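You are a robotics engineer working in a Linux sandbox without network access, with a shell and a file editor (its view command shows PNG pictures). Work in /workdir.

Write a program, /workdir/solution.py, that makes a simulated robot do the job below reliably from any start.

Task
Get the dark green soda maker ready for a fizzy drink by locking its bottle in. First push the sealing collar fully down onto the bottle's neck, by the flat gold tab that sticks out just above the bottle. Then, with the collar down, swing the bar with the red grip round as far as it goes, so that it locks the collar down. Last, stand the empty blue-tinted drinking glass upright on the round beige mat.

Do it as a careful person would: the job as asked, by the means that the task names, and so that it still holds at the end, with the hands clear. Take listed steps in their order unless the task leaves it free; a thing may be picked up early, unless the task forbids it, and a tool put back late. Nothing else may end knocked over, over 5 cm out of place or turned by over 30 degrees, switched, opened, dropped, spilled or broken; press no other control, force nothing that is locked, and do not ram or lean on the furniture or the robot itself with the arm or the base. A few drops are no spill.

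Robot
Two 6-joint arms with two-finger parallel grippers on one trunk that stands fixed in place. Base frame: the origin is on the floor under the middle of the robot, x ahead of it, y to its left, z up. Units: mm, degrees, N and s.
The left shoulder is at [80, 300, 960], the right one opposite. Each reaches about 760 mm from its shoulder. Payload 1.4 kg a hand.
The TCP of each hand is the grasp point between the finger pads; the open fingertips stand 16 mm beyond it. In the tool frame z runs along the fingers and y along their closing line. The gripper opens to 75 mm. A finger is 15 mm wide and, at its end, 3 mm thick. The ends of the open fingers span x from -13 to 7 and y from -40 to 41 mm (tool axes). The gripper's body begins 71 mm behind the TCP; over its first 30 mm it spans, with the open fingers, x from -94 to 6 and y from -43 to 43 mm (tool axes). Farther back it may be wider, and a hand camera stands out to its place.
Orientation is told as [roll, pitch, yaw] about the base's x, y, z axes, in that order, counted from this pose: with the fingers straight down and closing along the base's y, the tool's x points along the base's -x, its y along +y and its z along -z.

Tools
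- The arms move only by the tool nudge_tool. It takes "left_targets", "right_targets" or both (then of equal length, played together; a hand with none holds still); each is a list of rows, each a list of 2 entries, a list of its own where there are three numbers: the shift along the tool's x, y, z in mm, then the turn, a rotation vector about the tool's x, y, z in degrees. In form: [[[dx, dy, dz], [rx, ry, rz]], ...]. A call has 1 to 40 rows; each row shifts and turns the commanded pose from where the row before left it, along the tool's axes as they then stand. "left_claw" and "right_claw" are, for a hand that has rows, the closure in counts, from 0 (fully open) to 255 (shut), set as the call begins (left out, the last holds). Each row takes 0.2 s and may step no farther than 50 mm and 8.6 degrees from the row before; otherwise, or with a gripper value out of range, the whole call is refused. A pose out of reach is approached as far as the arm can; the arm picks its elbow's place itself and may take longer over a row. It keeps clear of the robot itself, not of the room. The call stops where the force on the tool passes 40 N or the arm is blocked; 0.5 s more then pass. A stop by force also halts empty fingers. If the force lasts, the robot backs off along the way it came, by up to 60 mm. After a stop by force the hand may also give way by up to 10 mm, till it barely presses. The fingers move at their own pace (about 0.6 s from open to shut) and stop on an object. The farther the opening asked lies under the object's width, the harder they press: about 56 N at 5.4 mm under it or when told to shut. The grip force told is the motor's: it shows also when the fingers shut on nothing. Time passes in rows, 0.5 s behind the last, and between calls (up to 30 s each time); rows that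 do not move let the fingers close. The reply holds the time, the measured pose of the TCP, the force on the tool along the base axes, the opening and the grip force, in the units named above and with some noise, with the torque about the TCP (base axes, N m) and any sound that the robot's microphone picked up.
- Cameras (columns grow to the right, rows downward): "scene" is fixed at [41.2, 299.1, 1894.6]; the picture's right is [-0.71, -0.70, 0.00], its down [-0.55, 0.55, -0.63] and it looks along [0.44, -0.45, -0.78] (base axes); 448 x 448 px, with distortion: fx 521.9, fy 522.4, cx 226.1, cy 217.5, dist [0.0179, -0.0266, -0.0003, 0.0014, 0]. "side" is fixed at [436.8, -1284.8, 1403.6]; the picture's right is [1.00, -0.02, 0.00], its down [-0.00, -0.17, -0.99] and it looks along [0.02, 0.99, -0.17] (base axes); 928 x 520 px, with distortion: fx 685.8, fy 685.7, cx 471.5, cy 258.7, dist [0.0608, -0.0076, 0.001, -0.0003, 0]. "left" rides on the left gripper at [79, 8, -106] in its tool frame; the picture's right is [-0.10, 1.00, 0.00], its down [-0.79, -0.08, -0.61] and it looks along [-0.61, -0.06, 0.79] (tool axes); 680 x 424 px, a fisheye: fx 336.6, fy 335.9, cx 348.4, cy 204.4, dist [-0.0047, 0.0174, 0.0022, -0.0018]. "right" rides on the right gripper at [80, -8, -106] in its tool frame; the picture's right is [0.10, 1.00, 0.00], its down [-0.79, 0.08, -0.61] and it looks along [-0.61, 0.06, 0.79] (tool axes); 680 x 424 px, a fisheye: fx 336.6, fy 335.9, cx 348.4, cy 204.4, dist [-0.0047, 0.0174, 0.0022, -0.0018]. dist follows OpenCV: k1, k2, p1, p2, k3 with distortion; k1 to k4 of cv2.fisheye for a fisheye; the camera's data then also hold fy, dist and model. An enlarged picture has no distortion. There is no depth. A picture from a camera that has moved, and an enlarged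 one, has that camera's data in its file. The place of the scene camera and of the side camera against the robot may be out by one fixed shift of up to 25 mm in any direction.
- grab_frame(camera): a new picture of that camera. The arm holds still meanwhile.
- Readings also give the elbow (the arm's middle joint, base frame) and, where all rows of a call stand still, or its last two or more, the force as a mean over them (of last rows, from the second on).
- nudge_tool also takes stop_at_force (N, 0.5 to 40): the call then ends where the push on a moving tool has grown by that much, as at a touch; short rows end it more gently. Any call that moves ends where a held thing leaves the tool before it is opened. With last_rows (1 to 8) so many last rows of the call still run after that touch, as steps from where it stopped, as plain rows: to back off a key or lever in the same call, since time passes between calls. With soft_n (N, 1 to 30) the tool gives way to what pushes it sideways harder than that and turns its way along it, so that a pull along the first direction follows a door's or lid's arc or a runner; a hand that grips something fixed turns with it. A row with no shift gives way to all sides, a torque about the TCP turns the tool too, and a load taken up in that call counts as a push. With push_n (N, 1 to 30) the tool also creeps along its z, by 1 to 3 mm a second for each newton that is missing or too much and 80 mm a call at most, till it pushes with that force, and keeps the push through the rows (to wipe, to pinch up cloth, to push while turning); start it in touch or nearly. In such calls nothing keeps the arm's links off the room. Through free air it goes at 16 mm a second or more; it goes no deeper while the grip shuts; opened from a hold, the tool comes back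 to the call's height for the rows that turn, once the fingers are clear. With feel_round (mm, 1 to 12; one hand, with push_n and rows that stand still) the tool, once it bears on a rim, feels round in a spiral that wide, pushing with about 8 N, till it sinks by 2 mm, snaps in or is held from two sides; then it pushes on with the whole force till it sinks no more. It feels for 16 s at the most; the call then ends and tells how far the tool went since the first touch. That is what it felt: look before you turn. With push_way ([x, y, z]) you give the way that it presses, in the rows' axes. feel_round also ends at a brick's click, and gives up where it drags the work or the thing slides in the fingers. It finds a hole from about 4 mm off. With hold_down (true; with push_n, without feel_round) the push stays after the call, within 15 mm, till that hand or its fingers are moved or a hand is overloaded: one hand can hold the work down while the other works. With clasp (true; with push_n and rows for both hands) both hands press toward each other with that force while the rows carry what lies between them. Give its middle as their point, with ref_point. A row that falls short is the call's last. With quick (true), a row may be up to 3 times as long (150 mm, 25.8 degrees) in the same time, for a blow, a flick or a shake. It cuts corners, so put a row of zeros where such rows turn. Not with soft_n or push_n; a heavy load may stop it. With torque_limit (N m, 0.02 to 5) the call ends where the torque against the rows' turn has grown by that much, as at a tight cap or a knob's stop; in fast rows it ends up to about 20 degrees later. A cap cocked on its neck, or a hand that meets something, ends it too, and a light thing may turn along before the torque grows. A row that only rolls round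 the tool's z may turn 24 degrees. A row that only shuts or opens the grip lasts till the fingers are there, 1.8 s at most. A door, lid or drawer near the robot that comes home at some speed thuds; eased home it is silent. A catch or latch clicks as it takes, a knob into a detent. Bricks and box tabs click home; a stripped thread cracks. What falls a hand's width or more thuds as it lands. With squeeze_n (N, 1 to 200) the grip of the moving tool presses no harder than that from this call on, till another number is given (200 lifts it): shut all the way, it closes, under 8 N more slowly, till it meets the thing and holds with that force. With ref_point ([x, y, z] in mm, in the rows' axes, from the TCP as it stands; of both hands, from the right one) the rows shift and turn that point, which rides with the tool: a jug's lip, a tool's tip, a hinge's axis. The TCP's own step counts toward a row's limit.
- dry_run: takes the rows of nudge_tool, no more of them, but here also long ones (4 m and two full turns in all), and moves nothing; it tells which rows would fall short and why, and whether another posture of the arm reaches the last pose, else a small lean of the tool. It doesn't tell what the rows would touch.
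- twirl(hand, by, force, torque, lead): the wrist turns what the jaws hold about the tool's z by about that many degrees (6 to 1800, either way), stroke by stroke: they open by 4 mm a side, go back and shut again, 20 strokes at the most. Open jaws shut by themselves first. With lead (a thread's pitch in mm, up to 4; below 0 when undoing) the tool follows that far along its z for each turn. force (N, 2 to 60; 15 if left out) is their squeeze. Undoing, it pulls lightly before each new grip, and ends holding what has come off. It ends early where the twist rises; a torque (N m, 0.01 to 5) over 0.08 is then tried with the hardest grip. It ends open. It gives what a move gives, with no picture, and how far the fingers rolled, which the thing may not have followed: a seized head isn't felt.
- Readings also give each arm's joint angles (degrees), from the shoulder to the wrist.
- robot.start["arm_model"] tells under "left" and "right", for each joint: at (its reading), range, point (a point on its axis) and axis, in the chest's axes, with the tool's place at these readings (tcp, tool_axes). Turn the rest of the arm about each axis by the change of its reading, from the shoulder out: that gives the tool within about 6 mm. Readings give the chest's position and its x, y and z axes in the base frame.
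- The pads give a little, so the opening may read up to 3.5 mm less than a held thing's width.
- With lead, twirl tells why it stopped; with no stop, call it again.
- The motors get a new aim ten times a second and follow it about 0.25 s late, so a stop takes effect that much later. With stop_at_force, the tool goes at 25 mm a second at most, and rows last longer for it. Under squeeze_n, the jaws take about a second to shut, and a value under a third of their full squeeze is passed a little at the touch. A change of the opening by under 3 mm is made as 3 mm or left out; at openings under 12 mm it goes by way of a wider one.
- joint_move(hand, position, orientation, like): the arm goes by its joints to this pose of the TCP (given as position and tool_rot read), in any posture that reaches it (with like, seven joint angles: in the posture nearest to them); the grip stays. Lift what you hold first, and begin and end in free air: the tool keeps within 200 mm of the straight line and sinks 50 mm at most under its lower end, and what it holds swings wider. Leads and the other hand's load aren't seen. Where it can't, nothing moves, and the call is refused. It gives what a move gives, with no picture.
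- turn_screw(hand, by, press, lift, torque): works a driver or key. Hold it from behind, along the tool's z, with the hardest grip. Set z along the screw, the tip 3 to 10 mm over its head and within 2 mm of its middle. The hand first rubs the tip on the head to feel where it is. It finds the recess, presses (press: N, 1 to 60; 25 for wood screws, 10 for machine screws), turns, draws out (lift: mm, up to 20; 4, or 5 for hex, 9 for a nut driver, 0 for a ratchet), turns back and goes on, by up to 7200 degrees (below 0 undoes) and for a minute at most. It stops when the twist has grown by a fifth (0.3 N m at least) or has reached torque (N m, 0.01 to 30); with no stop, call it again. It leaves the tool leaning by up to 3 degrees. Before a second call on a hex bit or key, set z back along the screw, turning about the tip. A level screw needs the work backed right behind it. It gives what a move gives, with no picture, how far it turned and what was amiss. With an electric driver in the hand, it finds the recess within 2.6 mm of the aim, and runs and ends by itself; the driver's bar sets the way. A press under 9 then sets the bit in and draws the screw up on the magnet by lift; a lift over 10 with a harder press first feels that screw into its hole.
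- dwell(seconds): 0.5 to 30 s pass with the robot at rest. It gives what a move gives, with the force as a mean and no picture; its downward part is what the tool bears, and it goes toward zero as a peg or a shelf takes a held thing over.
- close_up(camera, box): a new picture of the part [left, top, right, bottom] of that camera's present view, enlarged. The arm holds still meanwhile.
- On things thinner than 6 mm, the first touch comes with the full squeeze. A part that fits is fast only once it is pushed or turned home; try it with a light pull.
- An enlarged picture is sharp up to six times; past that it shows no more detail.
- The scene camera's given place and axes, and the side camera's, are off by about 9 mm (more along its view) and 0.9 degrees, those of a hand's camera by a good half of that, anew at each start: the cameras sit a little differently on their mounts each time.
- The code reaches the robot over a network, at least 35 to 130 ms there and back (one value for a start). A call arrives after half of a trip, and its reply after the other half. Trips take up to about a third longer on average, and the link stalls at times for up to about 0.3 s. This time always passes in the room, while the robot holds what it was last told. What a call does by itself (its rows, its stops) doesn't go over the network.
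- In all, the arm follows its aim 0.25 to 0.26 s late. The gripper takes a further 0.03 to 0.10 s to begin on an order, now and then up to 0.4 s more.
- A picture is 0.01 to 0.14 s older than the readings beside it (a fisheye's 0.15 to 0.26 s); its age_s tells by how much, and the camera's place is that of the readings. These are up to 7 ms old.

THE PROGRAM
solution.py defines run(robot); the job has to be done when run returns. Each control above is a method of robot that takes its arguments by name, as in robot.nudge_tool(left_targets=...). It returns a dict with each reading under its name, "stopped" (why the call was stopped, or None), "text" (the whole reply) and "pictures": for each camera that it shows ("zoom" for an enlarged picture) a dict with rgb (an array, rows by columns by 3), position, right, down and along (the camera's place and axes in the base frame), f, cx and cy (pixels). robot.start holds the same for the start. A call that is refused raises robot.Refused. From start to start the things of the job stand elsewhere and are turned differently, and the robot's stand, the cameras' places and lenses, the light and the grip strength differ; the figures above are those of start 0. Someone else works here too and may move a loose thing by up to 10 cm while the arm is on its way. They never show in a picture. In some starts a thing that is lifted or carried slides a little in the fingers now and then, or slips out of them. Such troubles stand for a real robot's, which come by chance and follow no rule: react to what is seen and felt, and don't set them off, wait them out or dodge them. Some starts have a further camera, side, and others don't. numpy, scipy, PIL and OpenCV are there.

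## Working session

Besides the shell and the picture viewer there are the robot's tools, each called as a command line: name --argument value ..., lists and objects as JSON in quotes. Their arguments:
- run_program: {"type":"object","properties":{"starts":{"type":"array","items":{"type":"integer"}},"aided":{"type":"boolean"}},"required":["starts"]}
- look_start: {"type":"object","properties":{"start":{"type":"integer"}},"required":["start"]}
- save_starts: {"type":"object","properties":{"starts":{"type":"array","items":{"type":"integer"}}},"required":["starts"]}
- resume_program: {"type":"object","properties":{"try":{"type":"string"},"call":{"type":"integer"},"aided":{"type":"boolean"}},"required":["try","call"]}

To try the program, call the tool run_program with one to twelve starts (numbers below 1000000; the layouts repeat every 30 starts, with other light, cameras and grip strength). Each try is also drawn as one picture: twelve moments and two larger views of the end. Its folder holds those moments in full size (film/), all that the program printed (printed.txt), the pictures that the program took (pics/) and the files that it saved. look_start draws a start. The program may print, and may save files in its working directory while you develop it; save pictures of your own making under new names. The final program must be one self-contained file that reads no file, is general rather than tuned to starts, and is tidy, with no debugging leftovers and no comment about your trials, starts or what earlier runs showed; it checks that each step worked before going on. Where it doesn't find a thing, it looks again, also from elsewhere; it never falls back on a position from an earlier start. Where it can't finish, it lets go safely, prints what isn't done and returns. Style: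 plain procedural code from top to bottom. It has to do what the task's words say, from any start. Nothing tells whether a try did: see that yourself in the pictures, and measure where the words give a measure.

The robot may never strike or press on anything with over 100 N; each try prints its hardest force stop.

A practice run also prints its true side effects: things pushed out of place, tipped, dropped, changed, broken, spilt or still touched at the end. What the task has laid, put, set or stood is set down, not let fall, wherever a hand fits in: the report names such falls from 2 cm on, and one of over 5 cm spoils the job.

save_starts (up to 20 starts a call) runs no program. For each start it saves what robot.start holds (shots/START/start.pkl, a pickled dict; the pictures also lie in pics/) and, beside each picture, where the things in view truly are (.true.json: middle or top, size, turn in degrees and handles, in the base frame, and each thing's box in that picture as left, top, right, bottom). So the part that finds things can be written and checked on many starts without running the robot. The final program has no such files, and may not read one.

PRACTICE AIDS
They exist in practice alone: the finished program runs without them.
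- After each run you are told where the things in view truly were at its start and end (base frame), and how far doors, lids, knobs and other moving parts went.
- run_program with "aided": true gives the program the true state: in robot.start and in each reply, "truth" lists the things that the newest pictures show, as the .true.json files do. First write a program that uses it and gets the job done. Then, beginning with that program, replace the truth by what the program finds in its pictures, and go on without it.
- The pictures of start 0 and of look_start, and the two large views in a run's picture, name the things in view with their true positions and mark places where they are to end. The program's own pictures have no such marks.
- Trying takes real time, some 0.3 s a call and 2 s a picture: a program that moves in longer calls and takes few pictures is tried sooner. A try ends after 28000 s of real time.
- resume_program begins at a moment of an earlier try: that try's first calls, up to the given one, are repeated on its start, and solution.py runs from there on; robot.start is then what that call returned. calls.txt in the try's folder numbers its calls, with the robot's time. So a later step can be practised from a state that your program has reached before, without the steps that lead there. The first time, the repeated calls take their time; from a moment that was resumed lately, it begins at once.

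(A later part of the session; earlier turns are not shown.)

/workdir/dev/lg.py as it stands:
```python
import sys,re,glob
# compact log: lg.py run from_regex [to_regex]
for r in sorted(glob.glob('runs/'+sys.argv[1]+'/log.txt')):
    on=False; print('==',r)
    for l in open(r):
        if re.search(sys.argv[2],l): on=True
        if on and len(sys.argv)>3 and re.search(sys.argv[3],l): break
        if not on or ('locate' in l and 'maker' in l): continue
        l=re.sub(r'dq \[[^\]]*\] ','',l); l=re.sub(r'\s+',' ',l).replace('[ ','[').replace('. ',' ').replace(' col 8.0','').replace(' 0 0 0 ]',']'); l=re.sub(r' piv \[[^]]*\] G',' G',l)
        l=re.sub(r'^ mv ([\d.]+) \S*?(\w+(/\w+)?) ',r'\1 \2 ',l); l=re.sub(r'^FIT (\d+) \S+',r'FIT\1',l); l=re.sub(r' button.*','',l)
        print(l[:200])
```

run_program --starts '[67,32,145,33,34,35]' --aided true

```text
start 67: the program ran to its end; ended at 203 s after 120 calls; force stops 0; side effects: none; picture: runs/024_start67/film.png
truly, at the start (base frame, mm): soda maker sealing collar middle [661.0, -150.0, 1187.0], slid to 0.3 (shut 0.0, open 8.0); soda maker lock bar middle [674.0, -209.0, 1194.0], turned to 0.0 degrees (shut 0.0, open 40.0); water glass middle [712.0, 23.0, 988.0], turned -150.0 degrees; round table mat middle [578.0, -335.0, 937.0], turned -58.0 degrees; front ring minus button middle [523.0, 327.0, 941.0], slid to -0.0 (shut 0.0, open 2.0); front ring plus button middle [523.0, 267.0, 941.0], slid to -0.0 (shut 0.0, open 2.0); front ring switch middle [522.0, 359.0, 944.0], turned to -8.0 degrees (shut -8.0, open 8.0); back ring minus button middle [523.0, 177.0, 941.0], slid to -0.0 (shut 0.0, open 2.0); back ring plus button middle [523.0, 117.0, 941.0], slid to -0.0 (shut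 0.0, open 2.0); back ring switch middle [522.0, 85.0, 944.0], turned to -8.0 degrees (shut -8.0, open 8.0); cutlery drawer middle [583.0, 190.0, 756.0], slid to 0.0 (shut 0.0, open 377.0); soda bottle middle [680.0, -150.0, 1062.0], turned -90.0 degrees; pan cupboard door middle [438.0, -330.0, 493.0], turned to 0.0 degrees (shut 0.0, open 90.0); tea towel drawer middle [599.0, 190.0, 560.0], slid to 0.0 (shut 0.0, open 377.0)
truly, at the end (base frame, mm): soda maker sealing collar middle [661.0, -150.0, 1179.0], slid to 8.0 (shut 0.0, open 8.0); soda maker lock bar middle [660.0, -172.0, 1194.0], turned to 40.0 degrees (shut 0.0, open 40.0); water glass middle [785.0, -32.0, 988.0], turned -149.0 degrees; round table mat middle [578.0, -335.0, 937.0], turned -58.0 degrees; front ring switch middle [522.0, 359.0, 944.0], turned to -8.0 degrees (shut -8.0, open 8.0); front ring minus button middle [523.0, 327.0, 941.0], slid to -0.0 (shut 0.0, open 2.0); front ring plus button middle [523.0, 267.0, 941.0], slid to -0.0 (shut 0.0, open 2.0); back ring minus button middle [523.0, 177.0, 941.0], slid to -0.0 (shut 0.0, open 2.0); back ring plus button middle [523.0, 117.0, 941.0], slid to -0.0 (shut 0.0, open 2.0); back ring switch middle [522.0, 85.0, 944.0], turned to -8.0 degrees (shut -8.0, open 8.0); soda bottle middle [680.0, -150.0, 1062.0], turned -90.0 degrees
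truly, parts that move: soda maker sealing collar slides from 0 (shut) to 8 (open) mm: 0.3 at the start, 0.3 to 8 on the way, 8 at the end; soda maker lock bar turns from 0 (shut) to 40 (open) degrees: 0 at the start, 0 to 40 on the way, 40 at the end; front ring minus button slides from 0 (shut) to 2 (open) mm: -0 at the start, -0 to -0 on the way, -0 at the end; front ring plus button slides from 0 (shut) to 2 (open) mm: -0 at the start, -0 to -0 on the way, -0 at the end; front ring switch turns from -8 (shut) to 8 (open) degrees: -8 at the start, -8 to -8 on the way, -8 at the end; back ring minus button slides from 0 (shut) to 2 (open) mm: -0 at the start, -0 to -0 on the way, -0 at the end; back ring plus button slides from 0 (shut) to 2 (open) mm: -0 at the start, -0 to -0 on the way, -0 at the end; back ring switch turns from -8 (shut) to 8 (open) degrees: -8 at the start, -8 to -8 on the way, -8 at the end
Not done: stand the glass on the mat (the glass could not be brought to the mat).

start 32: the program ran to its end; ended at 181 s after 136 calls; force stops 0; side effects: none; picture: runs/024_start32/film.png
truly, at the start (base frame, mm): soda maker sealing collar middle [611.0, 200.0, 1187.0], slid to 0.3 (shut 0.0, open 8.0); soda maker lock bar middle [624.0, 141.0, 1194.0], turned to 0.0 degrees (shut 0.0, open 40.0); water glass middle [504.0, 315.0, 988.0], turned 48.0 degrees; round table mat middle [505.0, -28.0, 937.0], turned 97.0 degrees; back ring switch middle [472.0, 435.0, 944.0], turned to -8.0 degrees (shut -8.0, open 8.0); back ring plus button middle [473.0, 467.0, 941.0], slid to -0.0 (shut 0.0, open 2.0); soda bottle middle [630.0, 200.0, 1062.0], turned -90.0 degrees; back ring minus button middle [473.0, 527.0, 941.0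], slid to -0.0 (shut 0.0, open 2.0); soda maker middle [673.0, 200.0, 1092.0], turned -90.0 degrees; soda maker gas button middle [640.0, 200.0, 1253.0], slid to -0.0 (shut 0.0, open 2.0); front ring plus button middle [473.0, 617.0, 941.0], slid to -0.0 (shut 0.0, open 2.0)
truly, at the end (base frame, mm): soda maker sealing collar middle [611.0, 198.0, 1179.0], slid to 8.0 (shut 0.0, open 8.0); soda maker lock bar middle [611.0, 176.0, 1194.0], turned to 40.0 degrees (shut 0.0, open 40.0); water glass middle [498.0, -25.0, 992.0], turned 8.0 degrees; round table mat middle [505.0, -28.0, 937.0], turned 97.0 degrees; back ring switch middle [472.0, 435.0, 944.0], turned to -8.0 degrees (shut -8.0, open 8.0); back ring plus button middle [473.0, 467.0, 941.0], slid to -0.0 (shut 0.0, open 2.0); back ring minus button middle [473.0, 527.0, 941.0], slid to -0.0 (shut 0.0, open 2.0); soda bottle middle [630.0, 198.0, 1062.0], turned -89.0 degrees; front ring plus button middle [473.0, 617.0, 941.0], slid to -0.0 (shut 0.0, open 2.0); soda maker gas button middle [640.0, 198.0, 1253.0], slid to -0.0 (shut 0.0, open 2.0); front ring minus button middle [473.0, 677.0, 941.0], slid to -0.0 (shut 0.0, open 2.0); soda maker middle [673.0, 199.0, 1092.0], turned -89.0 degrees
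truly, parts that move: soda maker sealing collar slides from 0 (shut) to 8 (open) mm: 0.3 at the start, 0.3 to 8 on the way, 8 at the end; soda maker lock bar turns from 0 (shut) to 40 (open) degrees: 0 at the start, 0 to 40 on the way, 40 at the end; back ring switch turns from -8 (shut) to 8 (open) degrees: -8 at the start, -8 to -8 on the way, -8 at the end; back ring plus button slides from 0 (shut) to 2 (open) mm: -0 at the start, -0 to -0 on the way, -0 at the end; back ring minus button slides from 0 (shut) to 2 (open) mm: -0 at the start, -0 to -0 on the way, -0 at the end; soda maker gas button slides from 0 (shut) to 2 (open) mm: -0 at the start, -0 to -0 on the way, -0 at the end; front ring plus button slides from 0 (shut) to 2 (open) mm: -0 at the start, -0 to -0 on the way, -0 at the end; front ring minus button slides from 0 (shut) to 2 (open) mm: -0 at the start, -0 to -0 on the way, -0 at the end
The bottle is locked in and the glass stands on the mat.

start 145: the program ran to its end; ended at 192 s after 136 calls; force stops 0; side effects: soda glass tipped; picture: runs/024_start145/film.png
truly, at the start (base frame, mm): soda maker sealing collar middle [661.0, -150.0, 1187.0], slid to 0.3 (shut 0.0, open 8.0); soda maker lock bar middle [674.0, -209.0, 1194.0], turned to 0.0 degrees (shut 0.0, open 40.0); water glass middle [766.0, 27.0, 988.0], turned 34.0 degrees; round table mat middle [575.0, -357.0, 937.0], turned -59.0 degrees; front ring plus button middle [523.0, 267.0, 941.0], slid to -0.0 (shut 0.0, open 2.0); back ring minus button middle [523.0, 177.0, 941.0], slid to -0.0 (shut 0.0, open 2.0); front ring minus button middle [523.0, 327.0, 941.0], slid to -0.0 (shut 0.0, open 2.0); front ring switch middle [522.0, 359.0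, 944.0], turned to -8.0 degrees (shut -8.0, open 8.0); back ring plus button middle [523.0, 117.0, 941.0], slid to -0.0 (shut 0.0, open 2.0); back ring switch middle [522.0, 85.0, 944.0], turned to -8.0 degrees (shut -8.0, open 8.0); cutlery drawer middle [583.0, 190.0, 756.0], slid to 0.0 (shut 0.0, open 377.0); soda bottle middle [680.0, -150.0, 1062.0], turned -90.0 degrees; pan cupboard door middle [438.0, -330.0, 493.0], turned to 0.0 degrees (shut 0.0, open 90.0); tea towel drawer middle [599.0, 190.0, 560.0], slid to 0.0 (shut 0.0, open 377.0)
truly, at the end (base frame, mm): soda maker sealing collar middle [661.0, -150.0, 1179.0], slid to 8.0 (shut 0.0, open 8.0); soda maker lock bar middle [661.0, -172.0, 1194.0], turned to 40.0 degrees (shut 0.0, open 40.0); water glass middle [810.0, 0.0, 968.0], turned 65.0 degrees; round table mat middle [575.0, -357.0, 937.0], turned -59.0 degrees; front ring switch middle [522.0, 359.0, 944.0], turned to -8.0 degrees (shut -8.0, open 8.0); front ring minus button middle [523.0, 327.0, 941.0], slid to -0.0 (shut 0.0, open 2.0); front ring plus button middle [523.0, 267.0, 941.0], slid to -0.0 (shut 0.0, open 2.0); back ring minus button middle [523.0, 177.0, 941.0], slid to -0.0 (shut 0.0, open 2.0); back ring plus button middle [523.0, 117.0, 941.0], slid to -0.0 (shut 0.0, open 2.0); back ring switch middle [522.0, 85.0, 944.0], turned to -8.0 degrees (shut -8.0, open 8.0)
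truly, parts that move: soda maker sealing collar slides from 0 (shut) to 8 (open) mm: 0.3 at the start, 0.3 to 8 on the way, 8 at the end; soda maker lock bar turns from 0 (shut) to 40 (open) degrees: 0 at the start, 0 to 40 on the way, 40 at the end; front ring plus button slides from 0 (shut) to 2 (open) mm: -0 at the start, -0 to -0 on the way, -0 at the end; back ring minus button slides from 0 (shut) to 2 (open) mm: -0 at the start, -0 to -0 on the way, -0 at the end; front ring minus button slides from 0 (shut) to 2 (open) mm: -0 at the start, -0 to -0 on the way, -0 at the end; front ring switch turns from -8 (shut) to 8 (open) degrees: -8 at the start, -8 to -8 on the way, -8 at the end; back ring plus button slides from 0 (shut) to 2 (open) mm: -0 at the start, -0 to -0 on the way, -0 at the end; back ring switch turns from -8 (shut) to 8 (open) degrees: -8 at the start, -8 to -8 on the way, -8 at the end
Not done: stand the glass on the mat (the glass was not found).

start 33: the program ran to its end; ended at 177 s after 127 calls; force stops 0; side effects: none; picture: runs/024_start33/film.png
truly, at the start (base frame, mm): soda maker sealing collar middle [611.0, 0.0, 1187.0], slid to 0.3 (shut 0.0, open 8.0); soda maker lock bar middle [624.0, -59.0, 1194.0], turned to 0.0 degrees (shut 0.0, open 40.0); water glass middle [726.0, 151.0, 988.0], turned 8.0 degrees; round table mat middle [513.0, -230.0, 937.0], turned 28.0 degrees; back ring minus button middle [473.0, 327.0, 941.0], slid to -0.0 (shut 0.0, open 2.0); back ring plus button middle [473.0, 267.0, 941.0], slid to -0.0 (shut 0.0, open 2.0); back ring switch middle [472.0, 235.0, 944.0], turned to -8.0 degrees (shut -8.0, open 8.0); front ring plus button middle [473.0, 417.0, 941.0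], slid to -0.0 (shut 0.0, open 2.0); front ring minus button middle [473.0, 477.0, 941.0], slid to -0.0 (shut 0.0, open 2.0); front ring switch middle [472.0, 509.0, 944.0], turned to -8.0 degrees (shut -8.0, open 8.0); cutlery drawer middle [533.0, 340.0, 756.0], slid to 0.0 (shut 0.0, open 377.0); soda bottle middle [630.0, 0.0, 1062.0], turned -90.0 degrees
truly, at the end (base frame, mm): soda maker sealing collar middle [611.0, 1.0, 1179.0], slid to 8.0 (shut 0.0, open 8.0); soda maker lock bar middle [610.0, -21.0, 1194.0], turned to 40.0 degrees (shut 0.0, open 40.0); water glass middle [514.0, -227.0, 992.0], turned -20.0 degrees; round table mat middle [513.0, -230.0, 937.0], turned 28.0 degrees; back ring minus button middle [473.0, 327.0, 941.0], slid to -0.0 (shut 0.0, open 2.0); front ring plus button middle [473.0, 417.0, 941.0], slid to -0.0 (shut 0.0, open 2.0); back ring plus button middle [473.0, 267.0, 941.0], slid to -0.0 (shut 0.0, open 2.0); back ring switch middle [472.0, 235.0, 944.0], turned to -8.0 degrees (shut -8.0, open 8.0); front ring minus button middle [473.0, 477.0, 941.0], slid to -0.0 (shut 0.0, open 2.0); front ring switch middle [472.0, 509.0, 944.0], turned to -8.0 degrees (shut -8.0, open 8.0); coffee capsule lid middle [709.0, -350.0, 1161.0], turned to -0.0 degrees (shut 0.0, open 92.0)
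truly, parts that move: soda maker sealing collar slides from 0 (shut) to 8 (open) mm: 0.3 at the start, 0.3 to 8 on the way, 8 at the end; soda maker lock bar turns from 0 (shut) to 40 (open) degrees: 0 at the start, 0 to 40 on the way, 40 at the end; back ring minus button slides from 0 (shut) to 2 (open) mm: -0 at the start, -0 to -0 on the way, -0 at the end; back ring plus button slides from 0 (shut) to 2 (open) mm: -0 at the start, -0 to -0 on the way, -0 at the end; back ring switch turns from -8 (shut) to 8 (open) degrees: -8 at the start, -8 to -8 on the way, -8 at the end; front ring plus button slides from 0 (shut) to 2 (open) mm: -0 at the start, -0 to -0 on the way, -0 at the end; front ring minus button slides from 0 (shut) to 2 (open) mm: -0 at the start, -0 to -0 on the way, -0 at the end; front ring switch turns from -8 (shut) to 8 (open) degrees: -8 at the start, -8 to -8 on the way, -8 at the end
The bottle is locked in and the glass stands on the mat.

start 34: the program ran to its end; ended at 216 s after 161 calls; force stops 0; side effects: none; picture: runs/024_start34/film.png
truly, at the start (base frame, mm): soda maker sealing collar middle [561.0, 50.0, 1187.0], slid to 0.3 (shut 0.0, open 8.0); soda maker lock bar middle [574.0, -9.0, 1194.0], turned to 0.0 degrees (shut 0.0, open 40.0); water glass middle [618.0, 189.0, 988.0], turned -132.0 degrees; round table mat middle [618.0, -113.0, 937.0], turned 92.0 degrees; back ring switch middle [422.0, 285.0, 944.0], turned to -8.0 degrees (shut -8.0, open 8.0); back ring plus button middle [423.0, 317.0, 941.0], slid to -0.0 (shut 0.0, open 2.0); back ring minus button middle [423.0, 377.0, 941.0], slid to -0.0 (shut 0.0, open 2.0); front ring plus button middle [423.0, 467.0, 941.0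], slid to -0.0 (shut 0.0, open 2.0); front ring minus button middle [423.0, 527.0, 941.0], slid to -0.0 (shut 0.0, open 2.0); front ring switch middle [422.0, 559.0, 944.0], turned to -8.0 degrees (shut -8.0, open 8.0); cutlery drawer middle [483.0, 390.0, 756.0], slid to 0.0 (shut 0.0, open 377.0); soda bottle middle [580.0, 50.0, 1062.0], turned -90.0 degrees; soda maker middle [623.0, 50.0, 1092.0], turned -90.0 degrees; soda maker gas button middle [590.0, 50.0, 1253.0], slid to -0.0 (shut 0.0, open 2.0)
truly, at the end (base frame, mm): soda maker sealing collar middle [561.0, 51.0, 1179.0], slid to 8.0 (shut 0.0, open 8.0); soda maker lock bar middle [560.0, 29.0, 1194.0], turned to 40.0 degrees (shut 0.0, open 40.0); water glass middle [614.0, -115.0, 992.0], turned -167.0 degrees; round table mat middle [618.0, -113.0, 937.0], turned 92.0 degrees; back ring minus button middle [423.0, 377.0, 941.0], slid to -0.0 (shut 0.0, open 2.0); back ring switch middle [422.0, 285.0, 944.0], turned to -8.0 degrees (shut -8.0, open 8.0); front ring plus button middle [423.0, 467.0, 941.0], slid to -0.0 (shut 0.0, open 2.0); front ring minus button middle [423.0, 527.0, 941.0], slid to -0.0 (shut 0.0, open 2.0); front ring switch middle [422.0, 559.0, 944.0], turned to -8.0 degrees (shut -8.0, open 8.0); coffee capsule lid middle [659.0, -300.0, 1161.0], turned to -0.0 degrees (shut 0.0, open 92.0); soda bottle middle [580.0, 51.0, 1062.0], turned -90.0 degrees; soda maker gas button middle [590.0, 51.0, 1253.0], slid to -0.0 (shut 0.0, open 2.0); cutlery drawer middle [483.0, 390.0, 756.0], slid to 0.0 (shut 0.0, open 377.0)
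truly, parts that move: soda maker sealing collar slides from 0 (shut) to 8 (open) mm: 0.3 at the start, 0.3 to 8 on the way, 8 at the end; soda maker lock bar turns from 0 (shut) to 40 (open) degrees: 0 at the start, 0 to 40 on the way, 40 at the end; back ring switch turns from -8 (shut) to 8 (open) degrees: -8 at the start, -8 to -8 on the way, -8 at the end; back ring plus button slides from 0 (shut) to 2 (open) mm: -0 at the start, -0 to -0 on the way, -0 at the end; back ring minus button slides from 0 (shut) to 2 (open) mm: -0 at the start, -0 to -0 on the way, -0 at the end; front ring plus button slides from 0 (shut) to 2 (open) mm: -0 at the start, -0 to -0 on the way, -0 at the end; front ring minus button slides from 0 (shut) to 2 (open) mm: -0 at the start, -0 to -0 on the way, -0 at the end; front ring switch turns from -8 (shut) to 8 (open) degrees: -8 at the start, -8 to -8 on the way, -8 at the end
The bottle is locked in and the glass stands on the mat.

start 35: the program ran to its end; ended at 155 s after 114 calls; force stops 0; side effects: none; picture: runs/024_start35/film.png
truly, at the start (base frame, mm): soda maker sealing collar middle [661.0, 350.0, 1187.0], slid to 0.3 (shut 0.0, open 8.0); soda maker lock bar middle [674.0, 291.0, 1194.0], turned to 0.0 degrees (shut 0.0, open 40.0); water glass middle [547.0, 483.0, 988.0], turned 110.0 degrees; round table mat middle [535.0, 144.0, 937.0], turned 123.0 degrees; back ring switch middle [522.0, 585.0, 944.0], turned to -8.0 degrees (shut -8.0, open 8.0); sink cupboard left door middle [438.0, -239.0, 493.0], turned to 0.0 degrees (shut 0.0, open 90.0); pan cupboard door middle [438.0, 170.0, 493.0], turned to 0.0 degrees (shut 0.0, open 90.0); soda bottle middle [680.0, 350.0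, 1062.0], turned -90.0 degrees; back ring plus button middle [523.0, 617.0, 941.0], slid to -0.0 (shut 0.0, open 2.0)
truly, at the end (base frame, mm): soda maker sealing collar middle [661.0, 350.0, 1179.0], slid to 8.0 (shut 0.0, open 8.0); soda maker lock bar middle [660.0, 328.0, 1194.0], turned to 40.0 degrees (shut 0.0, open 40.0); water glass middle [531.0, 145.0, 992.0], turned 69.0 degrees; round table mat middle [535.0, 144.0, 937.0], turned 123.0 degrees; back ring switch middle [522.0, 585.0, 944.0], turned to -8.0 degrees (shut -8.0, open 8.0); soda bottle middle [680.0, 350.0, 1062.0], turned -90.0 degrees; back ring plus button middle [523.0, 617.0, 941.0], slid to -0.0 (shut 0.0, open 2.0); soda maker gas button middle [690.0, 350.0, 1253.0], slid to -0.0 (shut 0.0, open 2.0)
truly, parts that move: soda maker sealing collar slides from 0 (shut) to 8 (open) mm: 0.3 at the start, 0.3 to 8 on the way, 8 at the end; soda maker lock bar turns from 0 (shut) to 40 (open) degrees: 0 at the start, 0 to 40 on the way, 40 at the end; back ring switch turns from -8 (shut) to 8 (open) degrees: -8 at the start, -8 to -8 on the way, -8 at the end; sink cupboard left door turns from 0 (shut) to 90 (open) degrees: 0 at the start, 0 to 0 on the way, 0 at the end; pan cupboard door turns from 0 (shut) to 90 (open) degrees: 0 at the start, 0 to 0 on the way, 0 at the end; back ring plus button slides from 0 (shut) to 2 (open) mm: -0 at the start, -0 to -0 on the way, -0 at the end; soda maker gas button slides from 0 (shut) to 2 (open) mm: -0 at the start, -0 to -0 on the way, -0 at the end; back ring minus button slides from 0 (shut) to 2 (open) mm: -0 at the start, -0 to -0 on the way, -0 at the end
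The bottle is locked in and the glass stands on the mat.
```

```bash
cd /workdir && python3 dev/lg.py 024_start67 sight_glass | head -14;  python3 dev/lg.py 024_start145 sight_glass search_by | head -50; for s in 33 34 35; do python3 dev/lg.py 024_start$s sight_glass take_glass/grip | cut -c1-130; done
```

```text
== runs/024_start67/log.txt
106.8 sight_glass/travel l [584.3 60 1100.7] F [0 0 1] w 75.0 G [712 23.] t0 z935.0 
FIT24 glass [717.8 16.7 948.7 1.2 4 -0.5] q 0.98 rim 97/100 bottom 100/100 walls 95/100 
108.1 reach_for_glass/travel l [628.4 47.6 1099.2] F [-2 0 -1] w 75.0 G [759 -13.] t0 z935.0 
FIT25 glass [721.1 20.7 959.5 1.4 3.8 0.7] q 0.44 rim 54/100 bottom 8/54 walls 37/100 
109.7 reach_for_glass/slide l [628.6 50.3 1106.8] F [-2 2 -1] w 75.0 G [785 -32.] t0 z935.0 
111.4 sight_glass/travel l [594.2 59.8 1085.6] F [7 -4 4] w 75.0 G [785 -32.] t0 z935.0 
FIT26 glass [733 0.3 959.8 0.2 3.5 0.5] q 0.48 rim 66/100 bottom 16/100 walls 41/100 
FIT26 glass [791.5 -41.3 948.6 1.4 4.1 -0.3] q 0.91 rim 89/100 bottom 100/100 walls 83/100 
115.5 draw_in/travel l [287.5 338.6 1140.5] F [1 0 3] w 75.0 G [785 -32.] t0 z935.0 
118.3 view_maker/travel r [498.6 -187.2 1215.4] F [-4 -1 -5] w 74.8 G [785 -32.] t0 z935.0 
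FIT27 maker [672.3 -140.8 947.2 -1.6 5 1.8 0.1 5.6 39.8] q 1.00 head 100/100 tab 100/100 grip 100/100
FIT27 maker [673.7 -140.8 947.6 -1.9 4.9 1.5 0.1 6.1 39.7] q 1.00 head 100/100 tab 100/100 grip 100/100
124.5 sight_glass/travel r [576 -106.6 1052.4] F [0 0 1] w 74.8 G [785 -32.] t0 z935.0 
== runs/024_start145/log.txt
106.5 sight_glass/travel l [625.6 64.9 1103.1] F [-3 1 -2] w 74.9 G [766 27.] t0 z935.0 
FIT24 glass [778.3 16.5 962.3 2.4 7.6 -1] q 0.92 rim 83/100 bottom 100/100 walls 100/100 
108.0 reach_for_glass/travel l [675.8 50 1116.7] F [-3 1 0] w 74.9 G [766 27.] t0 z935.0 
FIT25 glass [778.2 12.5 969.9 2.1 6.9 -1.8] q 0.96 rim 95/100 bottom 0/0 walls 83/87 
109.3 reach_for_glass/slide l [685.3 42.9 1104.8] F [1 1 0] w 74.9 G [766 27.] t0 z935.0 
FIT26 glass [776.6 13.5 970.9 2.5 8 -1.8] q 0.96 rim 93/100 bottom 0/0 walls 95/95 
111.8 reach_for_glass/slide l [693.2 37.1 1072.6] F [6 -2 1] w 74.9 G [766 27.] t0 z935.0 
FIT27 glass [765.5 16.9 974.3 2.4 7 -2.1] q 0.78 rim 70/100 bottom 0/0 walls 91/100 
113.2 reach_for_glass/slide l [704 33.5 1093.8] F [-8 3 -2] w 74.9 G [766 27.] t0 z935.0 
114.1 slide/settle l [711.7 35.3 1088.7] F [-7 4 -2] w 74.9 G [766 27.] t0 z935.0 
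115.1 slide/settle l [712.8 38.2 1088.9] F [-1 -1 2] w 74.9 G [766 27.] t0 z935.0 
FIT28 glass [762.9 20.1 972.4 2.6 7.2 -1.6] q 0.88 rim 83/100 bottom 0/0 walls 83/83 
116.3 take_glass/slide l [711.3 33.4 1079.3] F [0 1 2] w 74.9 G [766 27.] t0 z935.0 
117.3 slide/settle l [716.4 35.9 1073.2] F [-14 5 -3] w 74.9 G [766 27.] t0 z935.0 
118.2 slide/settle l [719.5 36.6 1079.5] F [-6 2 -2] w 74.9 G [766 27.] t0 z935.0 
119.2 slide/settle l [719.6 37.8 1075.1] F [-3 0 0] w 74.9 G [766 27.] t0 z935.0 
121.7 take_glass/slide l [741.8 22.7 1071.6] F [-3 2 0] w 74.9 G [766 27.] t0 z935.0 
122.7 slide/settle l [743.4 23.8 1055.7] F [-1 1 1] w 74.9 G [766 27.] t0 z935.0 
123.6 slide/settle l [745.4 25.6 1054.1] F [-1 0 -1] w 74.9 G [766 27.] t0 z935.0 
124.6 slide/settle l [745 26.8 1051.5] F [-3 2 -2] w 74.9 G [766 27.] t0 z935.0 
126.9 take_glass/grip l [745.4 28.2 1051.9] F [6 -2 1] w 63.7 G [766 26.] t0 z935.0 
129.3 move_glass/slide l [733.1 26.3 1069 ] F [7 -2 -2] w 63.4 G [757 27.] t0 z951.0 
130.6 slide/settle l [731.5 30.1 1099.3] F [-7 2 -3] w 63.0 G [753 29.] t1 z981.0 
132.3 slide/settle l [735.1 28.6 1087.6] F [1 0 0] w 37.8 G [809 6.] t86 z915.0 ['stopped in row 3 (left hand): the held thing left the tool; the commanded pose is now the measured one'] 
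133.3 move_glass/let_go l [736 29.8 1084.5] F [-7 2 -1] w 5.4 G [810 1.] t87 z915.0 
134.9 let_go/grip l [735.4 29.5 1087 ] F [0 0 1] w 74.9 G [809 0.] t87 z915.0 
138.3 back_out/slide l [657.7 57.5 1083.8] F [7 -3 2] w 74.9 G [810 0.] t87 z915.0 
142.3 sight_glass/travel l [614 77.2 1096.9] F [-8 3 -5] w 74.9 G [810 0.] t87 z915.0 
FIT29 glass [733.9 40.7 925 0.8 5.9 -2.4] q 0.28 rim 41/100 bottom 4/70 walls 16/100 
FIT29 glass [819.4 -1.1 922.6 4.9 3.2 -1.5] q 0.25 rim 31/100 bottom 0/100 walls 37/100 
144.1 sight_glass/travel l [562.9 97.6 1126.9] F [3 -1 0] w 74.9 G [810 0.] t87 z915.0 
FIT30 glass [710.3 43.1 921.5 -1.3 6 -2] q 0.28 rim 41/100 bottom 20/100 walls 8/100 
FIT30 glass [832 -19.1 928.5 -1.3 2.9 -1.3] q 0.39 rim 41/100 bottom 12/100 walls 58/100 
147.9 draw_in/travel l [288.2 339.8 1141.7] F [1 -2 4] w 74.9 G [810 0.] t87 z915.0 
FIT31 maker [665.9 -159.3 938.5 0 0.1 -0 0.7 6.9 40 ] q 0.91 head 88/100 tab 78/100 grip 100/100
FIT31 maker [564.4 -188.3 935 0 -0 0 -7.7 6.9 40 ] q 0.26 head 32/100 tab 32/100 grip 0/100
FIT31 maker [431.4 -284.2 934.7 0 -0 -0 1.3 6.9 40 ] q 0.27 head 32/87 tab 0/3 grip 0/0
FIT32 maker [667.6 -158.7 936.4 -0 0 0 0 6.9 40 ] q 0.88 head 84/100 tab 33/51 grip 100/100
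FIT32 maker [549.2 -174 935.2 -0 0 0 7.3 6.9 40 ] q 0.41 head 50/76 tab 0/0 grip 0/0
FIT32 maker [664.3 -162 937 -0 0.1 -0 0.1 6.9 40 ] q 0.88 head 84/100 tab 33/51 grip 100/100
FIT33 mat_o [562.1 -372.4 942.6 -0 0 -0] q 0.95 mat 87/91 
FIT34 glass [729.1 16.5 932.9 0 -0 0] q 0.11 rim 18/100 bottom 4/100 walls 4/100 
FIT36 glass [737.8 -489.8 934.6 0 0 0] q 0.29 rim 37/100 bottom 33/100 walls 8/100 
FIT37 glass [700.3 -48.9 942.7 0 0 -0] q 0.21 rim 29/100 bottom 0/100 walls 25/100 
FIT38 glass [699.3 7.3 922.8 0 -0 -0] q 0.07 rim 0/0 bottom 12/16 walls 0/29 
FIT40 glass [722.9 -781.6 944.6 -0 0 0] q 0.21 rim 31/100 bottom 0/100 walls 20/100 
FIT41 glass [751.1 -504.4 943.8 -0 0 -0] q 0.16 rim 22/100 bottom 0/100 walls 16/100 
== runs/024_start33/log.txt
117.2 sight_glass/travel l [594.7 213.9 1097.5] F [-5 0 -2] w 75.0 G [726 151.] t0 z935.0 
FIT29 glass [737.3 158.5 923.6 -0.2 -4 1.5] q 0.97 rim 100/100 bottom 100/100 walls 87/100 
118.8 reach_for_glass/travel l [644.4 184.3 1078.1] F [-4 1 -1] w 75.0 G [726 151.] t0 z935.0 
FIT30 glass [733.1 149.3 923.3 -0 -3.9 -1] q 0.91 rim 91/100 bottom 33/33 walls 87/100 
120.7 reach_for_glass/slide l [652.1 171.3 1038.4] F [4 0 0] w 75.0 G [726 151.] t0 z935.0 
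FIT31 glass [732.4 149.5 921.2 -0.2 -2.7 -1] q 0.97 rim 95/100 bottom 91/91 walls 95/100 
123.3 reach_for_glass/slide l [658.8 171.3 1005.7] F [5 0 0] w 75.0 G [726 151.] t0 z935.0 
FIT32 glass [736.7 148.4 920.4 0.2 -3.5 -1] q 0.82 rim 75/100 bottom 83/100 walls 95/100 
125.0 reach_for_glass/slide l [686.9 165.4 1016.5] F [-3 1 1] w 75.0 G [726 151.] t0 z935.0 
125.9 slide/settle l [690.7 159.6 1013.6] F [-6 2 0] w 75.0 G [726 151.] t0 z935.0 
FIT33 glass [736.7 147.6 920.3 0.5 -3.7 -1.2] q 0.83 rim 75/100 bottom 41/50 walls 95/95 
127.2 take_glass/slide l [696 160.9 1007.2] F [-7 1 -1] w 75.0 G [726 151.] t0 z935.0 
128.1 slide/settle l [701.3 157.7 1010.8] F [-8 2 -1] w 75.0 G [726 151.] t0 z935.0 
129.2 slide/settle l [700.4 156.3 1009.5] F [-4 1 0] w 75.0 G [726 151.] t0 z935.0 
131.4 take_glass/slide l [735.1 151.5 1006.1] F [-8 2 -2] w 75.0 G [729 150.] t0 z935.0 
132.3 slide/settle l [736.3 149.2 997.6] F [-5 2 0] w 75.0 G [729 150.] t0 z935.0 
== runs/024_start34/log.txt
116.7 sight_glass/travel l [492.3 218.7 1098.7] F [-4 1 -3] w 75.1 G [618 189.] t0 z935.0 
FIT24 glass [626.3 190.8 925.7 2.8 -3.1 -2] q 0.98 rim 100/100 bottom 100/100 walls 91/100 
118.3 reach_for_glass/travel l [533.5 209.5 1079.9] F [1 0 2] w 75.1 G [618 189.] t0 z935.0 
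FIT25 glass [625.6 188.9 926.5 3 -3.2 -2.5] q 0.96 rim 100/100 bottom 83/83 walls 83/100 
120.5 reach_for_glass/slide l [545.2 205.6 1032.4] F [3 -2 2] w 75.1 G [618 189.] t0 z935.0 
FIT26 glass [626.9 187.1 928.4 3.1 -3.8 -2.6] q 0.99 rim 100/100 bottom 100/100 walls 95/100 
122.2 reach_for_glass/slide l [552.4 204.1 991.3] F [2 0 1] w 75.1 G [618 189.] t0 z935.0 
FIT27 glass [625.1 186.1 928.5 3.2 -3.4 -2.5] q 0.91 rim 83/100 bottom 95/100 walls 100/100 
123.9 reach_for_glass/slide l [575.7 198.1 997.4] F [-4 2 0] w 75.1 G [618 189.] t0 z935.0 
124.9 slide/settle l [579.3 196 996.9] F [-4 2 -1] w 75.1 G [618 189.] t0 z935.0 
FIT28 glass [625.1 186.5 928.2 3.2 -3.5 -2.4] q 0.92 rim 85/100 bottom 100/100 walls 91/95 
126.0 take_glass/slide l [586.3 195.5 998.2] F [-5 1 -2] w 75.1 G [618 189.] t0 z935.0 
127.0 slide/settle l [588.5 194.8 996.4] F [-5 2 -1] w 75.1 G [618 189.] t0 z935.0 
129.2 take_glass/slide l [623.8 189 999 ] F [-5 1 -1] w 75.1 G [618 189.] t0 z935.0 
== runs/024_start35/log.txt
109.7 sight_glass/travel l [417.8 431.1 1093 ] F [-3 -2 -3] w 74.9 G [547 483.] t0 z935.0 
FIT23 glass [552.3 485.6 936.7 -2.4 0.6 -1.1] q 0.92 rim 100/100 bottom 100/100 walls 66/100 
111.1 reach_for_glass/travel l [462.2 452.2 1084.9] F [-4 -1 -2] w 74.9 G [547 483.] t0 z935.0 
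FIT24 glass [553 481.7 938 -2.3 0.7 -2] q 0.90 rim 100/100 bottom 100/100 walls 58/100 
113.3 reach_for_glass/slide l [476.8 454.5 1044.2] F [3 2 2] w 74.9 G [547 483.] t0 z935.0 
FIT25 glass [552.6 483.3 941.1 -1.8 0.3 -1.9] q 0.81 rim 68/100 bottom 100/100 walls 87/100 
115.2 reach_for_glass/slide l [481.7 457.6 1006.2] F [4 1 2] w 74.9 G [547 483.] t0 z935.0 
FIT26 glass [550.6 483.6 942 -1.8 0.7 -1.9] q 0.86 rim 75/100 bottom 100/100 walls 95/100 
116.9 reach_for_glass/slide l [503.9 466.7 1011.3] F [1 0 1] w 74.9 G [547 483.] t0 z935.0 
FIT27 glass [549.8 484.5 941.8 -1.7 0.8 -1.6] q 0.84 rim 72/100 bottom 100/100 walls 83/91 
118.2 take_glass/slide l [512.1 469.1 1008.9] F [-3 -2 -2] w 74.9 G [547 483.] t0 z935.0 
119.2 slide/settle l [515.4 471.2 1011.4] F [-3 -2 -1] w 74.9 G [547 483.] t0 z935.0 
121.4 take_glass/slide l [548.7 483.4 1010.6] F [-4 -2 -2] w 74.9 G [548 484.] t0 z935.0 
```

```bash
cd /workdir && for r in 020_start55 020_start85 020_start115 021_start145; do python3 dev/lg.py $r 'sight_glass' 'set_down' | grep -v "^FIT.*mat" | sed 's/ F \[[^]]*\]//; s/ walls.*//' | cut -c1-110; done
```

```text
== runs/020_start55/log.txt
98.7 sight_glass/travel l [626.2 60.6 1094.7] w 75.1 G [766 27.] t0 z935.0 
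FIT27 glass [776.1 14.8 961.6 2.1 7.2 -1.4] q 0.93 rim 89/100 bottom 100/100
101.8 take_glass/travel l [686.8 38.2 1067.2] w 75.1 G [766 27.] t0 z935.0 
FIT28 glass [763.9 17.5 973.3 1.9 7.3 -1.9] q 0.71 rim 64/91 bottom 20/20
103.5 take_glass/slide l [703.5 31.5 1091.2] w 75.1 G [766 27.] t0 z935.0 
104.4 slide/settle l [707.8 36.5 1087.4] w 75.1 G [766 27.] t0 z935.0 
105.4 slide/settle l [710.9 39.8 1087.2] w 75.1 G [766 27.] t0 z935.0 
FIT29 glass [762.3 20.2 972.4 2.5 7.2 -1.5] q 0.90 rim 85/100 bottom 0/0
106.6 take_glass/slide l [711.9 33.1 1080.6] w 75.1 G [766 27.] t0 z935.0 
107.5 slide/settle l [715.5 34.4 1073.1] w 75.1 G [766 27.] t0 z935.0 
108.5 slide/settle l [717.5 37.1 1077.4] w 75.1 G [766 27.] t0 z935.0 
111.1 take_glass/slide l [743.1 21.9 1060.2] w 75.1 G [767 27.] t0 z935.0 
112.0 slide/settle l [744.9 23.5 1042.5] w 75.1 G [767 27.] t0 z935.0 
113.0 slide/settle l [745.2 24.5 1040.4] w 75.1 G [767 27.] t0 z935.0 
113.9 slide/settle l [745.5 25.2 1039.2] w 75.1 G [767 27.] t0 z935.0 
116.3 take_glass/grip l [746 26.3 1039 ] w 60.5 G [766 23.] t0 z935.0 
120.2 move_glass/slide l [734.7 22.7 1053.2] w 60.5 G [759 23.] t1 z943.0 
121.2 slide/settle l [734.4 26.1 1046.8] w 60.5 G [756 24.] t2 z936.0 
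122.1 slide/settle l [733.8 28.6 1045.9] w 60.5 G [755 26.] t2 z935.0 
123.1 slide/settle l [734 29.9 1044.8] w 60.5 G [754 27.] t3 z934.0 
FIT30 glass [763.4 18.4 979.3 1.5 5.5 -1.5] q 0.88 rim 62/66 bottom 83/100
126.9 bring_to_goal/carry l [610.6 -21.6 1080 ] w 59.1 G [655 -27.] t2 z976.0 
127.7 carry/sits_well l [610.6 -21.6 1080 ] w 59.1 G [655 -27.] t2 z976.0 
FIT31 glass [638.7 -37.2 1015.2 2 5.5 -1.6] q 0.78 rim 54/66 bottom 62/100
129.9 bring_to_goal/carry l [504.6 -82.4 1095.5] w 59.1 G [548 -92.] t0 z995.0 
FIT32 glass [528.5 -103.1 1031.8 4 5 -1.6] q 0.79 rim 54/64 bottom 70/100
131.6 bring_to_goal/carry l [484.8 -155.2 1095.7] w 59.1 G [528 -167.] t0 z995.0 
FIT33 glass [505.6 -177.2 1032.7 3.7 4.7 -1.7] q 0.69 rim 25/68 bottom 100/100
== runs/020_start85/log.txt
106.1 sight_glass/travel l [637.1 65.1 1100.1] w 74.9 G [766 27.] t0 z935.0 
FIT24 glass [776 14.9 963.4 2.2 7.6 -1.3] q 0.91 rim 85/100 bottom 100/100
109.1 take_glass/travel l [690.9 45 1074.5] w 74.9 G [766 27.] t0 z935.0 
FIT25 glass [766.2 14.4 973.6 2.1 7.2 -2.2] q 0.73 rim 77/100 bottom 0/0
110.8 take_glass/slide l [710.8 36.8 1091.8] w 74.9 G [766 27.] t0 z935.0 
FIT26 glass [767.1 14.4 973.6 2.5 7.1 -2.1] q 0.75 rim 77/100 bottom 0/0
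112.1 take_glass/slide l [719.7 32.5 1079 ] w 74.9 G [766 27.] t0 z935.0 
113.1 slide/settle l [722.7 31.9 1077.3] w 74.9 G [766 27.] t0 z935.0 
115.5 take_glass/slide l [745.4 22.1 1056.1] w 74.9 G [766 27.] t0 z935.0 
116.5 slide/settle l [746.3 22.5 1043.9] w 74.9 G [766 27.] t0 z935.0 
117.5 slide/settle l [746.8 23 1042.9] w 74.9 G [766 27.] t0 z935.0 
118.5 slide/settle l [746.6 23.2 1041.4] w 74.9 G [766 27.] t0 z935.0 
120.9 take_glass/grip l [746.7 23.6 1041.2] w 62.7 G [765 24.] t0 z935.0 
124.9 move_glass/slide l [738.6 24.5 1052.4] w 62.7 G [759 26.] t1 z940.0 
125.8 slide/settle l [737.3 26.2 1054.3] w 62.7 G [757 27.] t1 z941.0 
126.8 slide/settle l [734.8 27.7 1063.1] w 62.7 G [753 28.] t1 z950.0 
127.8 slide/settle l [736.5 27.3 1070 ] w 62.7 G [755 27.] t0 z959.0 
FIT27 glass [763.2 16.5 1002.2 2.6 7.5 -2.3] q 0.90 rim 68/68 bottom 79/100
132.3 bring_to_goal/carry l [619.3 -18.8 1081 ] w 62.7 G [661 -21.] t2 z975.0 
FIT28 glass [644.2 -33.7 1013 4.2 8 -2.2] q 0.85 rim 60/68 bottom 75/100
134.7 bring_to_goal/carry l [511.8 -78.7 1096.5] w 62.7 G [553 -85.] t4 z992.0 
FIT29 glass [534.1 -97.5 1029.4 6.3 8 -2.3] q 0.89 rim 66/70 bottom 75/100
136.4 bring_to_goal/carry l [492.1 -151.4 1094.5] w 62.7 G [532 -160.] t4 z989.0 
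FIT30 glass [511 -172.3 1028.3 8.2 5.9 -2.3] q 0.68 rim 37/70 bottom 75/100
== runs/020_start115/log.txt
118.7 sight_glass/travel l [667.9 44.6 1099.2] w 75.0 G [766 27.] t0 z935.0 
FIT29 glass [784.4 12.7 972.9 1.6 5.8 -2.3] q 0.99 rim 100/100 bottom 58/58
123.2 draw_in/travel l [288.9 340.4 1141.3] w 75.0 G [766 27.] t0 z935.0 
126.0 view_maker/travel r [496.7 -188.6 1216.2] w 74.8 G [766 27.] t0 z935.0 
FIT30 maker [696.4 -169.3 914.9 3.1 -1 -5.5 -0.2 6.1 43 ] q 0.95 head 100/100 tab 82/100 grip 100/100
FIT30 maker [697.6 -168.8 916.5 2.5 -1.5 -5.3 -0.2 6.9 42.8] q 0.95 head 100/100 tab 89/100 grip 95/100
132.2 sight_glass/travel r [598.2 -81.4 1049.4] w 74.8 G [766 27.] t0 z935.0 
FIT31 glass [781.1 -1.8 911.6 1.4 0.4 -6.2] q 0.75 rim 60/100 bottom 37/45
138.0 draw_in/travel r [285.8 -340.8 1139.3] w 74.8 G [766 27.] t0 z935.0 
142.4 view_maker/travel l [545.4 -101.3 1219.7] w 75.0 G [766 27.] t0 z935.0 
FIT32 maker [669.3 -158.6 968.9 4.3 6.3 -1.1 -0.4 6.5 40 ] q 0.90 head 65/79 tab 96/100 grip 91/100 foot 0/0 
FIT32 maker [670.9 -161.5 971 4 6 -1.7 -0.3 7.1 40.1] q 0.93 head 68/79 tab 100/100 grip 95/100 foot 0/0 
145.4 sight_glass/travel l [631.1 50.7 1098 ] w 75.0 G [766 27.] t0 z935.0 
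FIT33 glass [775.7 12.5 963.7 2.3 7.6 -2.6] q 0.88 rim 79/100 bottom 100/100
148.4 take_glass/travel l [688 37.6 1073.8] w 75.0 G [766 27.] t0 z935.0 
FIT34 glass [768.1 18.3 974.3 2.6 7.1 -1.8] q 0.74 rim 75/100 bottom 0/0
150.2 take_glass/slide l [708.3 34.2 1091.5] w 75.0 G [766 27.] t0 z935.0 
151.2 slide/settle l [713.5 38.7 1084.1] w 75.0 G [766 27.] t0 z935.0 
152.2 slide/settle l [714.9 38.6 1090.6] w 75.0 G [766 27.] t0 z935.0 
FIT35 glass [764.8 20.1 973.1 2.5 7.3 -1.5] q 0.83 rim 77/100 bottom 0/0
153.6 take_glass/slide l [716.1 33.4 1085.7] w 75.0 G [766 27.] t0 z935.0 
154.6 slide/settle l [719.4 35.8 1077.9] w 75.0 G [766 27.] t0 z935.0 
155.6 slide/settle l [720.1 36.6 1074.2] w 75.0 G [766 27.] t0 z935.0 
156.7 slide/settle l [720.7 38.1 1074.6] w 75.0 G [766 27.] t0 z935.0 
159.1 take_glass/slide l [744.5 22.7 1062.8] w 75.0 G [766 27.] t0 z935.0 
160.2 slide/settle l [746.4 25.1 1043.1] w 75.0 G [766 27.] t0 z935.0 
161.2 slide/settle l [747.6 26.1 1041.4] w 75.0 G [766 27.] t0 z935.0 
162.2 slide/settle l [748.9 26.3 1041.2] w 75.0 G [766 27.] t0 z935.0 
164.6 take_glass/grip l [749.4 27.4 1041.5] w 61.8 G [766 25.] t0 z935.0 
168.5 move_glass/slide l [738.2 26.8 1053.3] w 61.6 G [757 28.] t1 z942.0 
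169.5 slide/settle l [738.3 28.2 1045.7] w 61.5 G [756 28.] t1 z934.0 
170.5 slide/settle l [741 28.6 1043.8] w 61.5 G [757 28.] t1 z935.0 
171.6 slide/settle l [741 29.7 1044.5] w 61.5 G [757 28.] t1 z935.0 
FIT36 glass [756.5 21.9 968.7 3.4 9.6 -1.4] q 0.67 rim 56/60 bottom 16/62
176.4 bring_to_goal/carry l [618.1 -21.1 1088 ] w 61.5 G [662 -25.] t5 z981.0 
FIT37 glass [637.3 -31.8 1014.7 6.5 12.2 -1.6] q 0.74 rim 54/62 bottom 25/70
178.8 bring_to_goal/carry l [511.6 -82.4 1100.9] w 61.5 G [554 -91.] t6 z996.0 
FIT38 glass [536.2 -102.1 1034 7.8 10.5 -1.7] q 0.81 rim 56/68 bottom 70/100
180.6 bring_to_goal/carry l [492.3 -155.1 1097.1] w 61.5 G [534 -165.] t6 z991.0 
FIT39 glass [512.9 -176.7 1031.6 8.9 7.9 -1.8] q 0.65 rim 39/68 bottom 75/100
== runs/021_start145/log.txt
107.8 sight_glass/travel l [625.7 56.8 1096.6] w 74.9 G [766 27.] t0 z935.0 
FIT24 glass [779.1 16.5 962.1 2.6 7.6 -1.1] q 0.91 rim 83/100 bottom 100/100
111.0 take_glass/travel l [690.9 40.8 1076.2] w 74.9 G [700 -21.] t17 z931.0 
FIT25 glass [783.7 31.5 955 3.1 6.7 2.7] q 0.07 rim 10/100 bottom 0/0
113.1 back_out/slide l [651.6 50.9 1068.2] w 74.9 G [687 -11.] t3 z934.0 
115.8 sight_glass/travel l [650.6 56.7 1098.8] w 74.9 G [686 -9.] t0 z935.0 
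FIT26 glass [761.6 -1.6 964.7 4.4 4.7 1] q 0.35 rim 60/100 bottom 12/91
FIT26 glass [698.2 -27.4 968.4 0.3 6.3 -0.8] q 0.83 rim 87/100 bottom 58/58
118.5 take_glass/travel l [620.9 4 1072.4] w 74.9 G [686 -9.] t0 z935.0 
FIT27 glass [681.5 -31.3 971.3 1.5 6.3 -6.5] q 0.70 rim 87/100 bottom 16/62
120.1 take_glass/slide l [630.1 -10.4 1088.8] w 74.9 G [686 -9.] t0 z935.0 
121.1 slide/settle l [637.9 -9.9 1087.1] w 74.9 G [686 -9.] t0 z935.0 
FIT28 glass [681.1 -27.3 969.3 2.5 6.1 -6.2] q 0.70 rim 77/100 bottom 0/0
122.3 take_glass/slide l [637.8 -13.1 1079 ] w 74.9 G [686 -9.] t0 z935.0 
123.3 slide/settle l [644.1 -8.9 1069 ] w 74.9 G [686 -9.] t0 z935.0 
124.2 slide/settle l [646.9 -10.1 1074.4] w 74.9 G [686 -9.] t0 z935.0 
126.4 take_glass/slide l [675 -24.7 1072.9] w 74.9 G [690 -12.] t1 z935.0 
127.3 slide/settle l [680.9 -26.2 1065.5] w 74.9 G [690 -12.] t1 z935.0 
129.3 take_glass/grip l [681.4 -26.6 1065.2] w 69.8 G [690 -13.] t2 z934.0 
132.1 move_glass/slide l [669.8 -30.6 1077 ] w 69.8 G [677 -18.] t3 z942.0 
133.0 slide/settle l [669.7 -26.9 1096.1] w 69.8 G [676 -18.] t2 z962.0 
134.0 slide/settle l [671.3 -23.8 1095.8] w 69.8 G [677 -15.] t2 z962.0 
FIT29 glass [672.9 -24.9 1000.6 2.3 8 -6.4] q 0.81 rim 54/60 bottom 0/0
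137.2 bring_to_goal/carry l [543.9 -50.2 1084 ] w 69.8 G [564 -38.] t2 z954.0 
FIT30 glass [547 -51.8 989.6 3 6 -6.4] q 0.79 rim 47/58 bottom 0/0
139.4 bring_to_goal/carry l [493.3 -164 1099.5] w 69.8 G [517 -152.] t1 z971.0 
FIT31 glass [498.4 -168.7 1006.8 5 5.8 -6.5] q 0.70 rim 39/62 bottom 0/0
FIT31 glass [499.5 -170.3 1007.6 4.8 5.5 -6.4] q 0.78 rim 39/62 bottom 0/0
```

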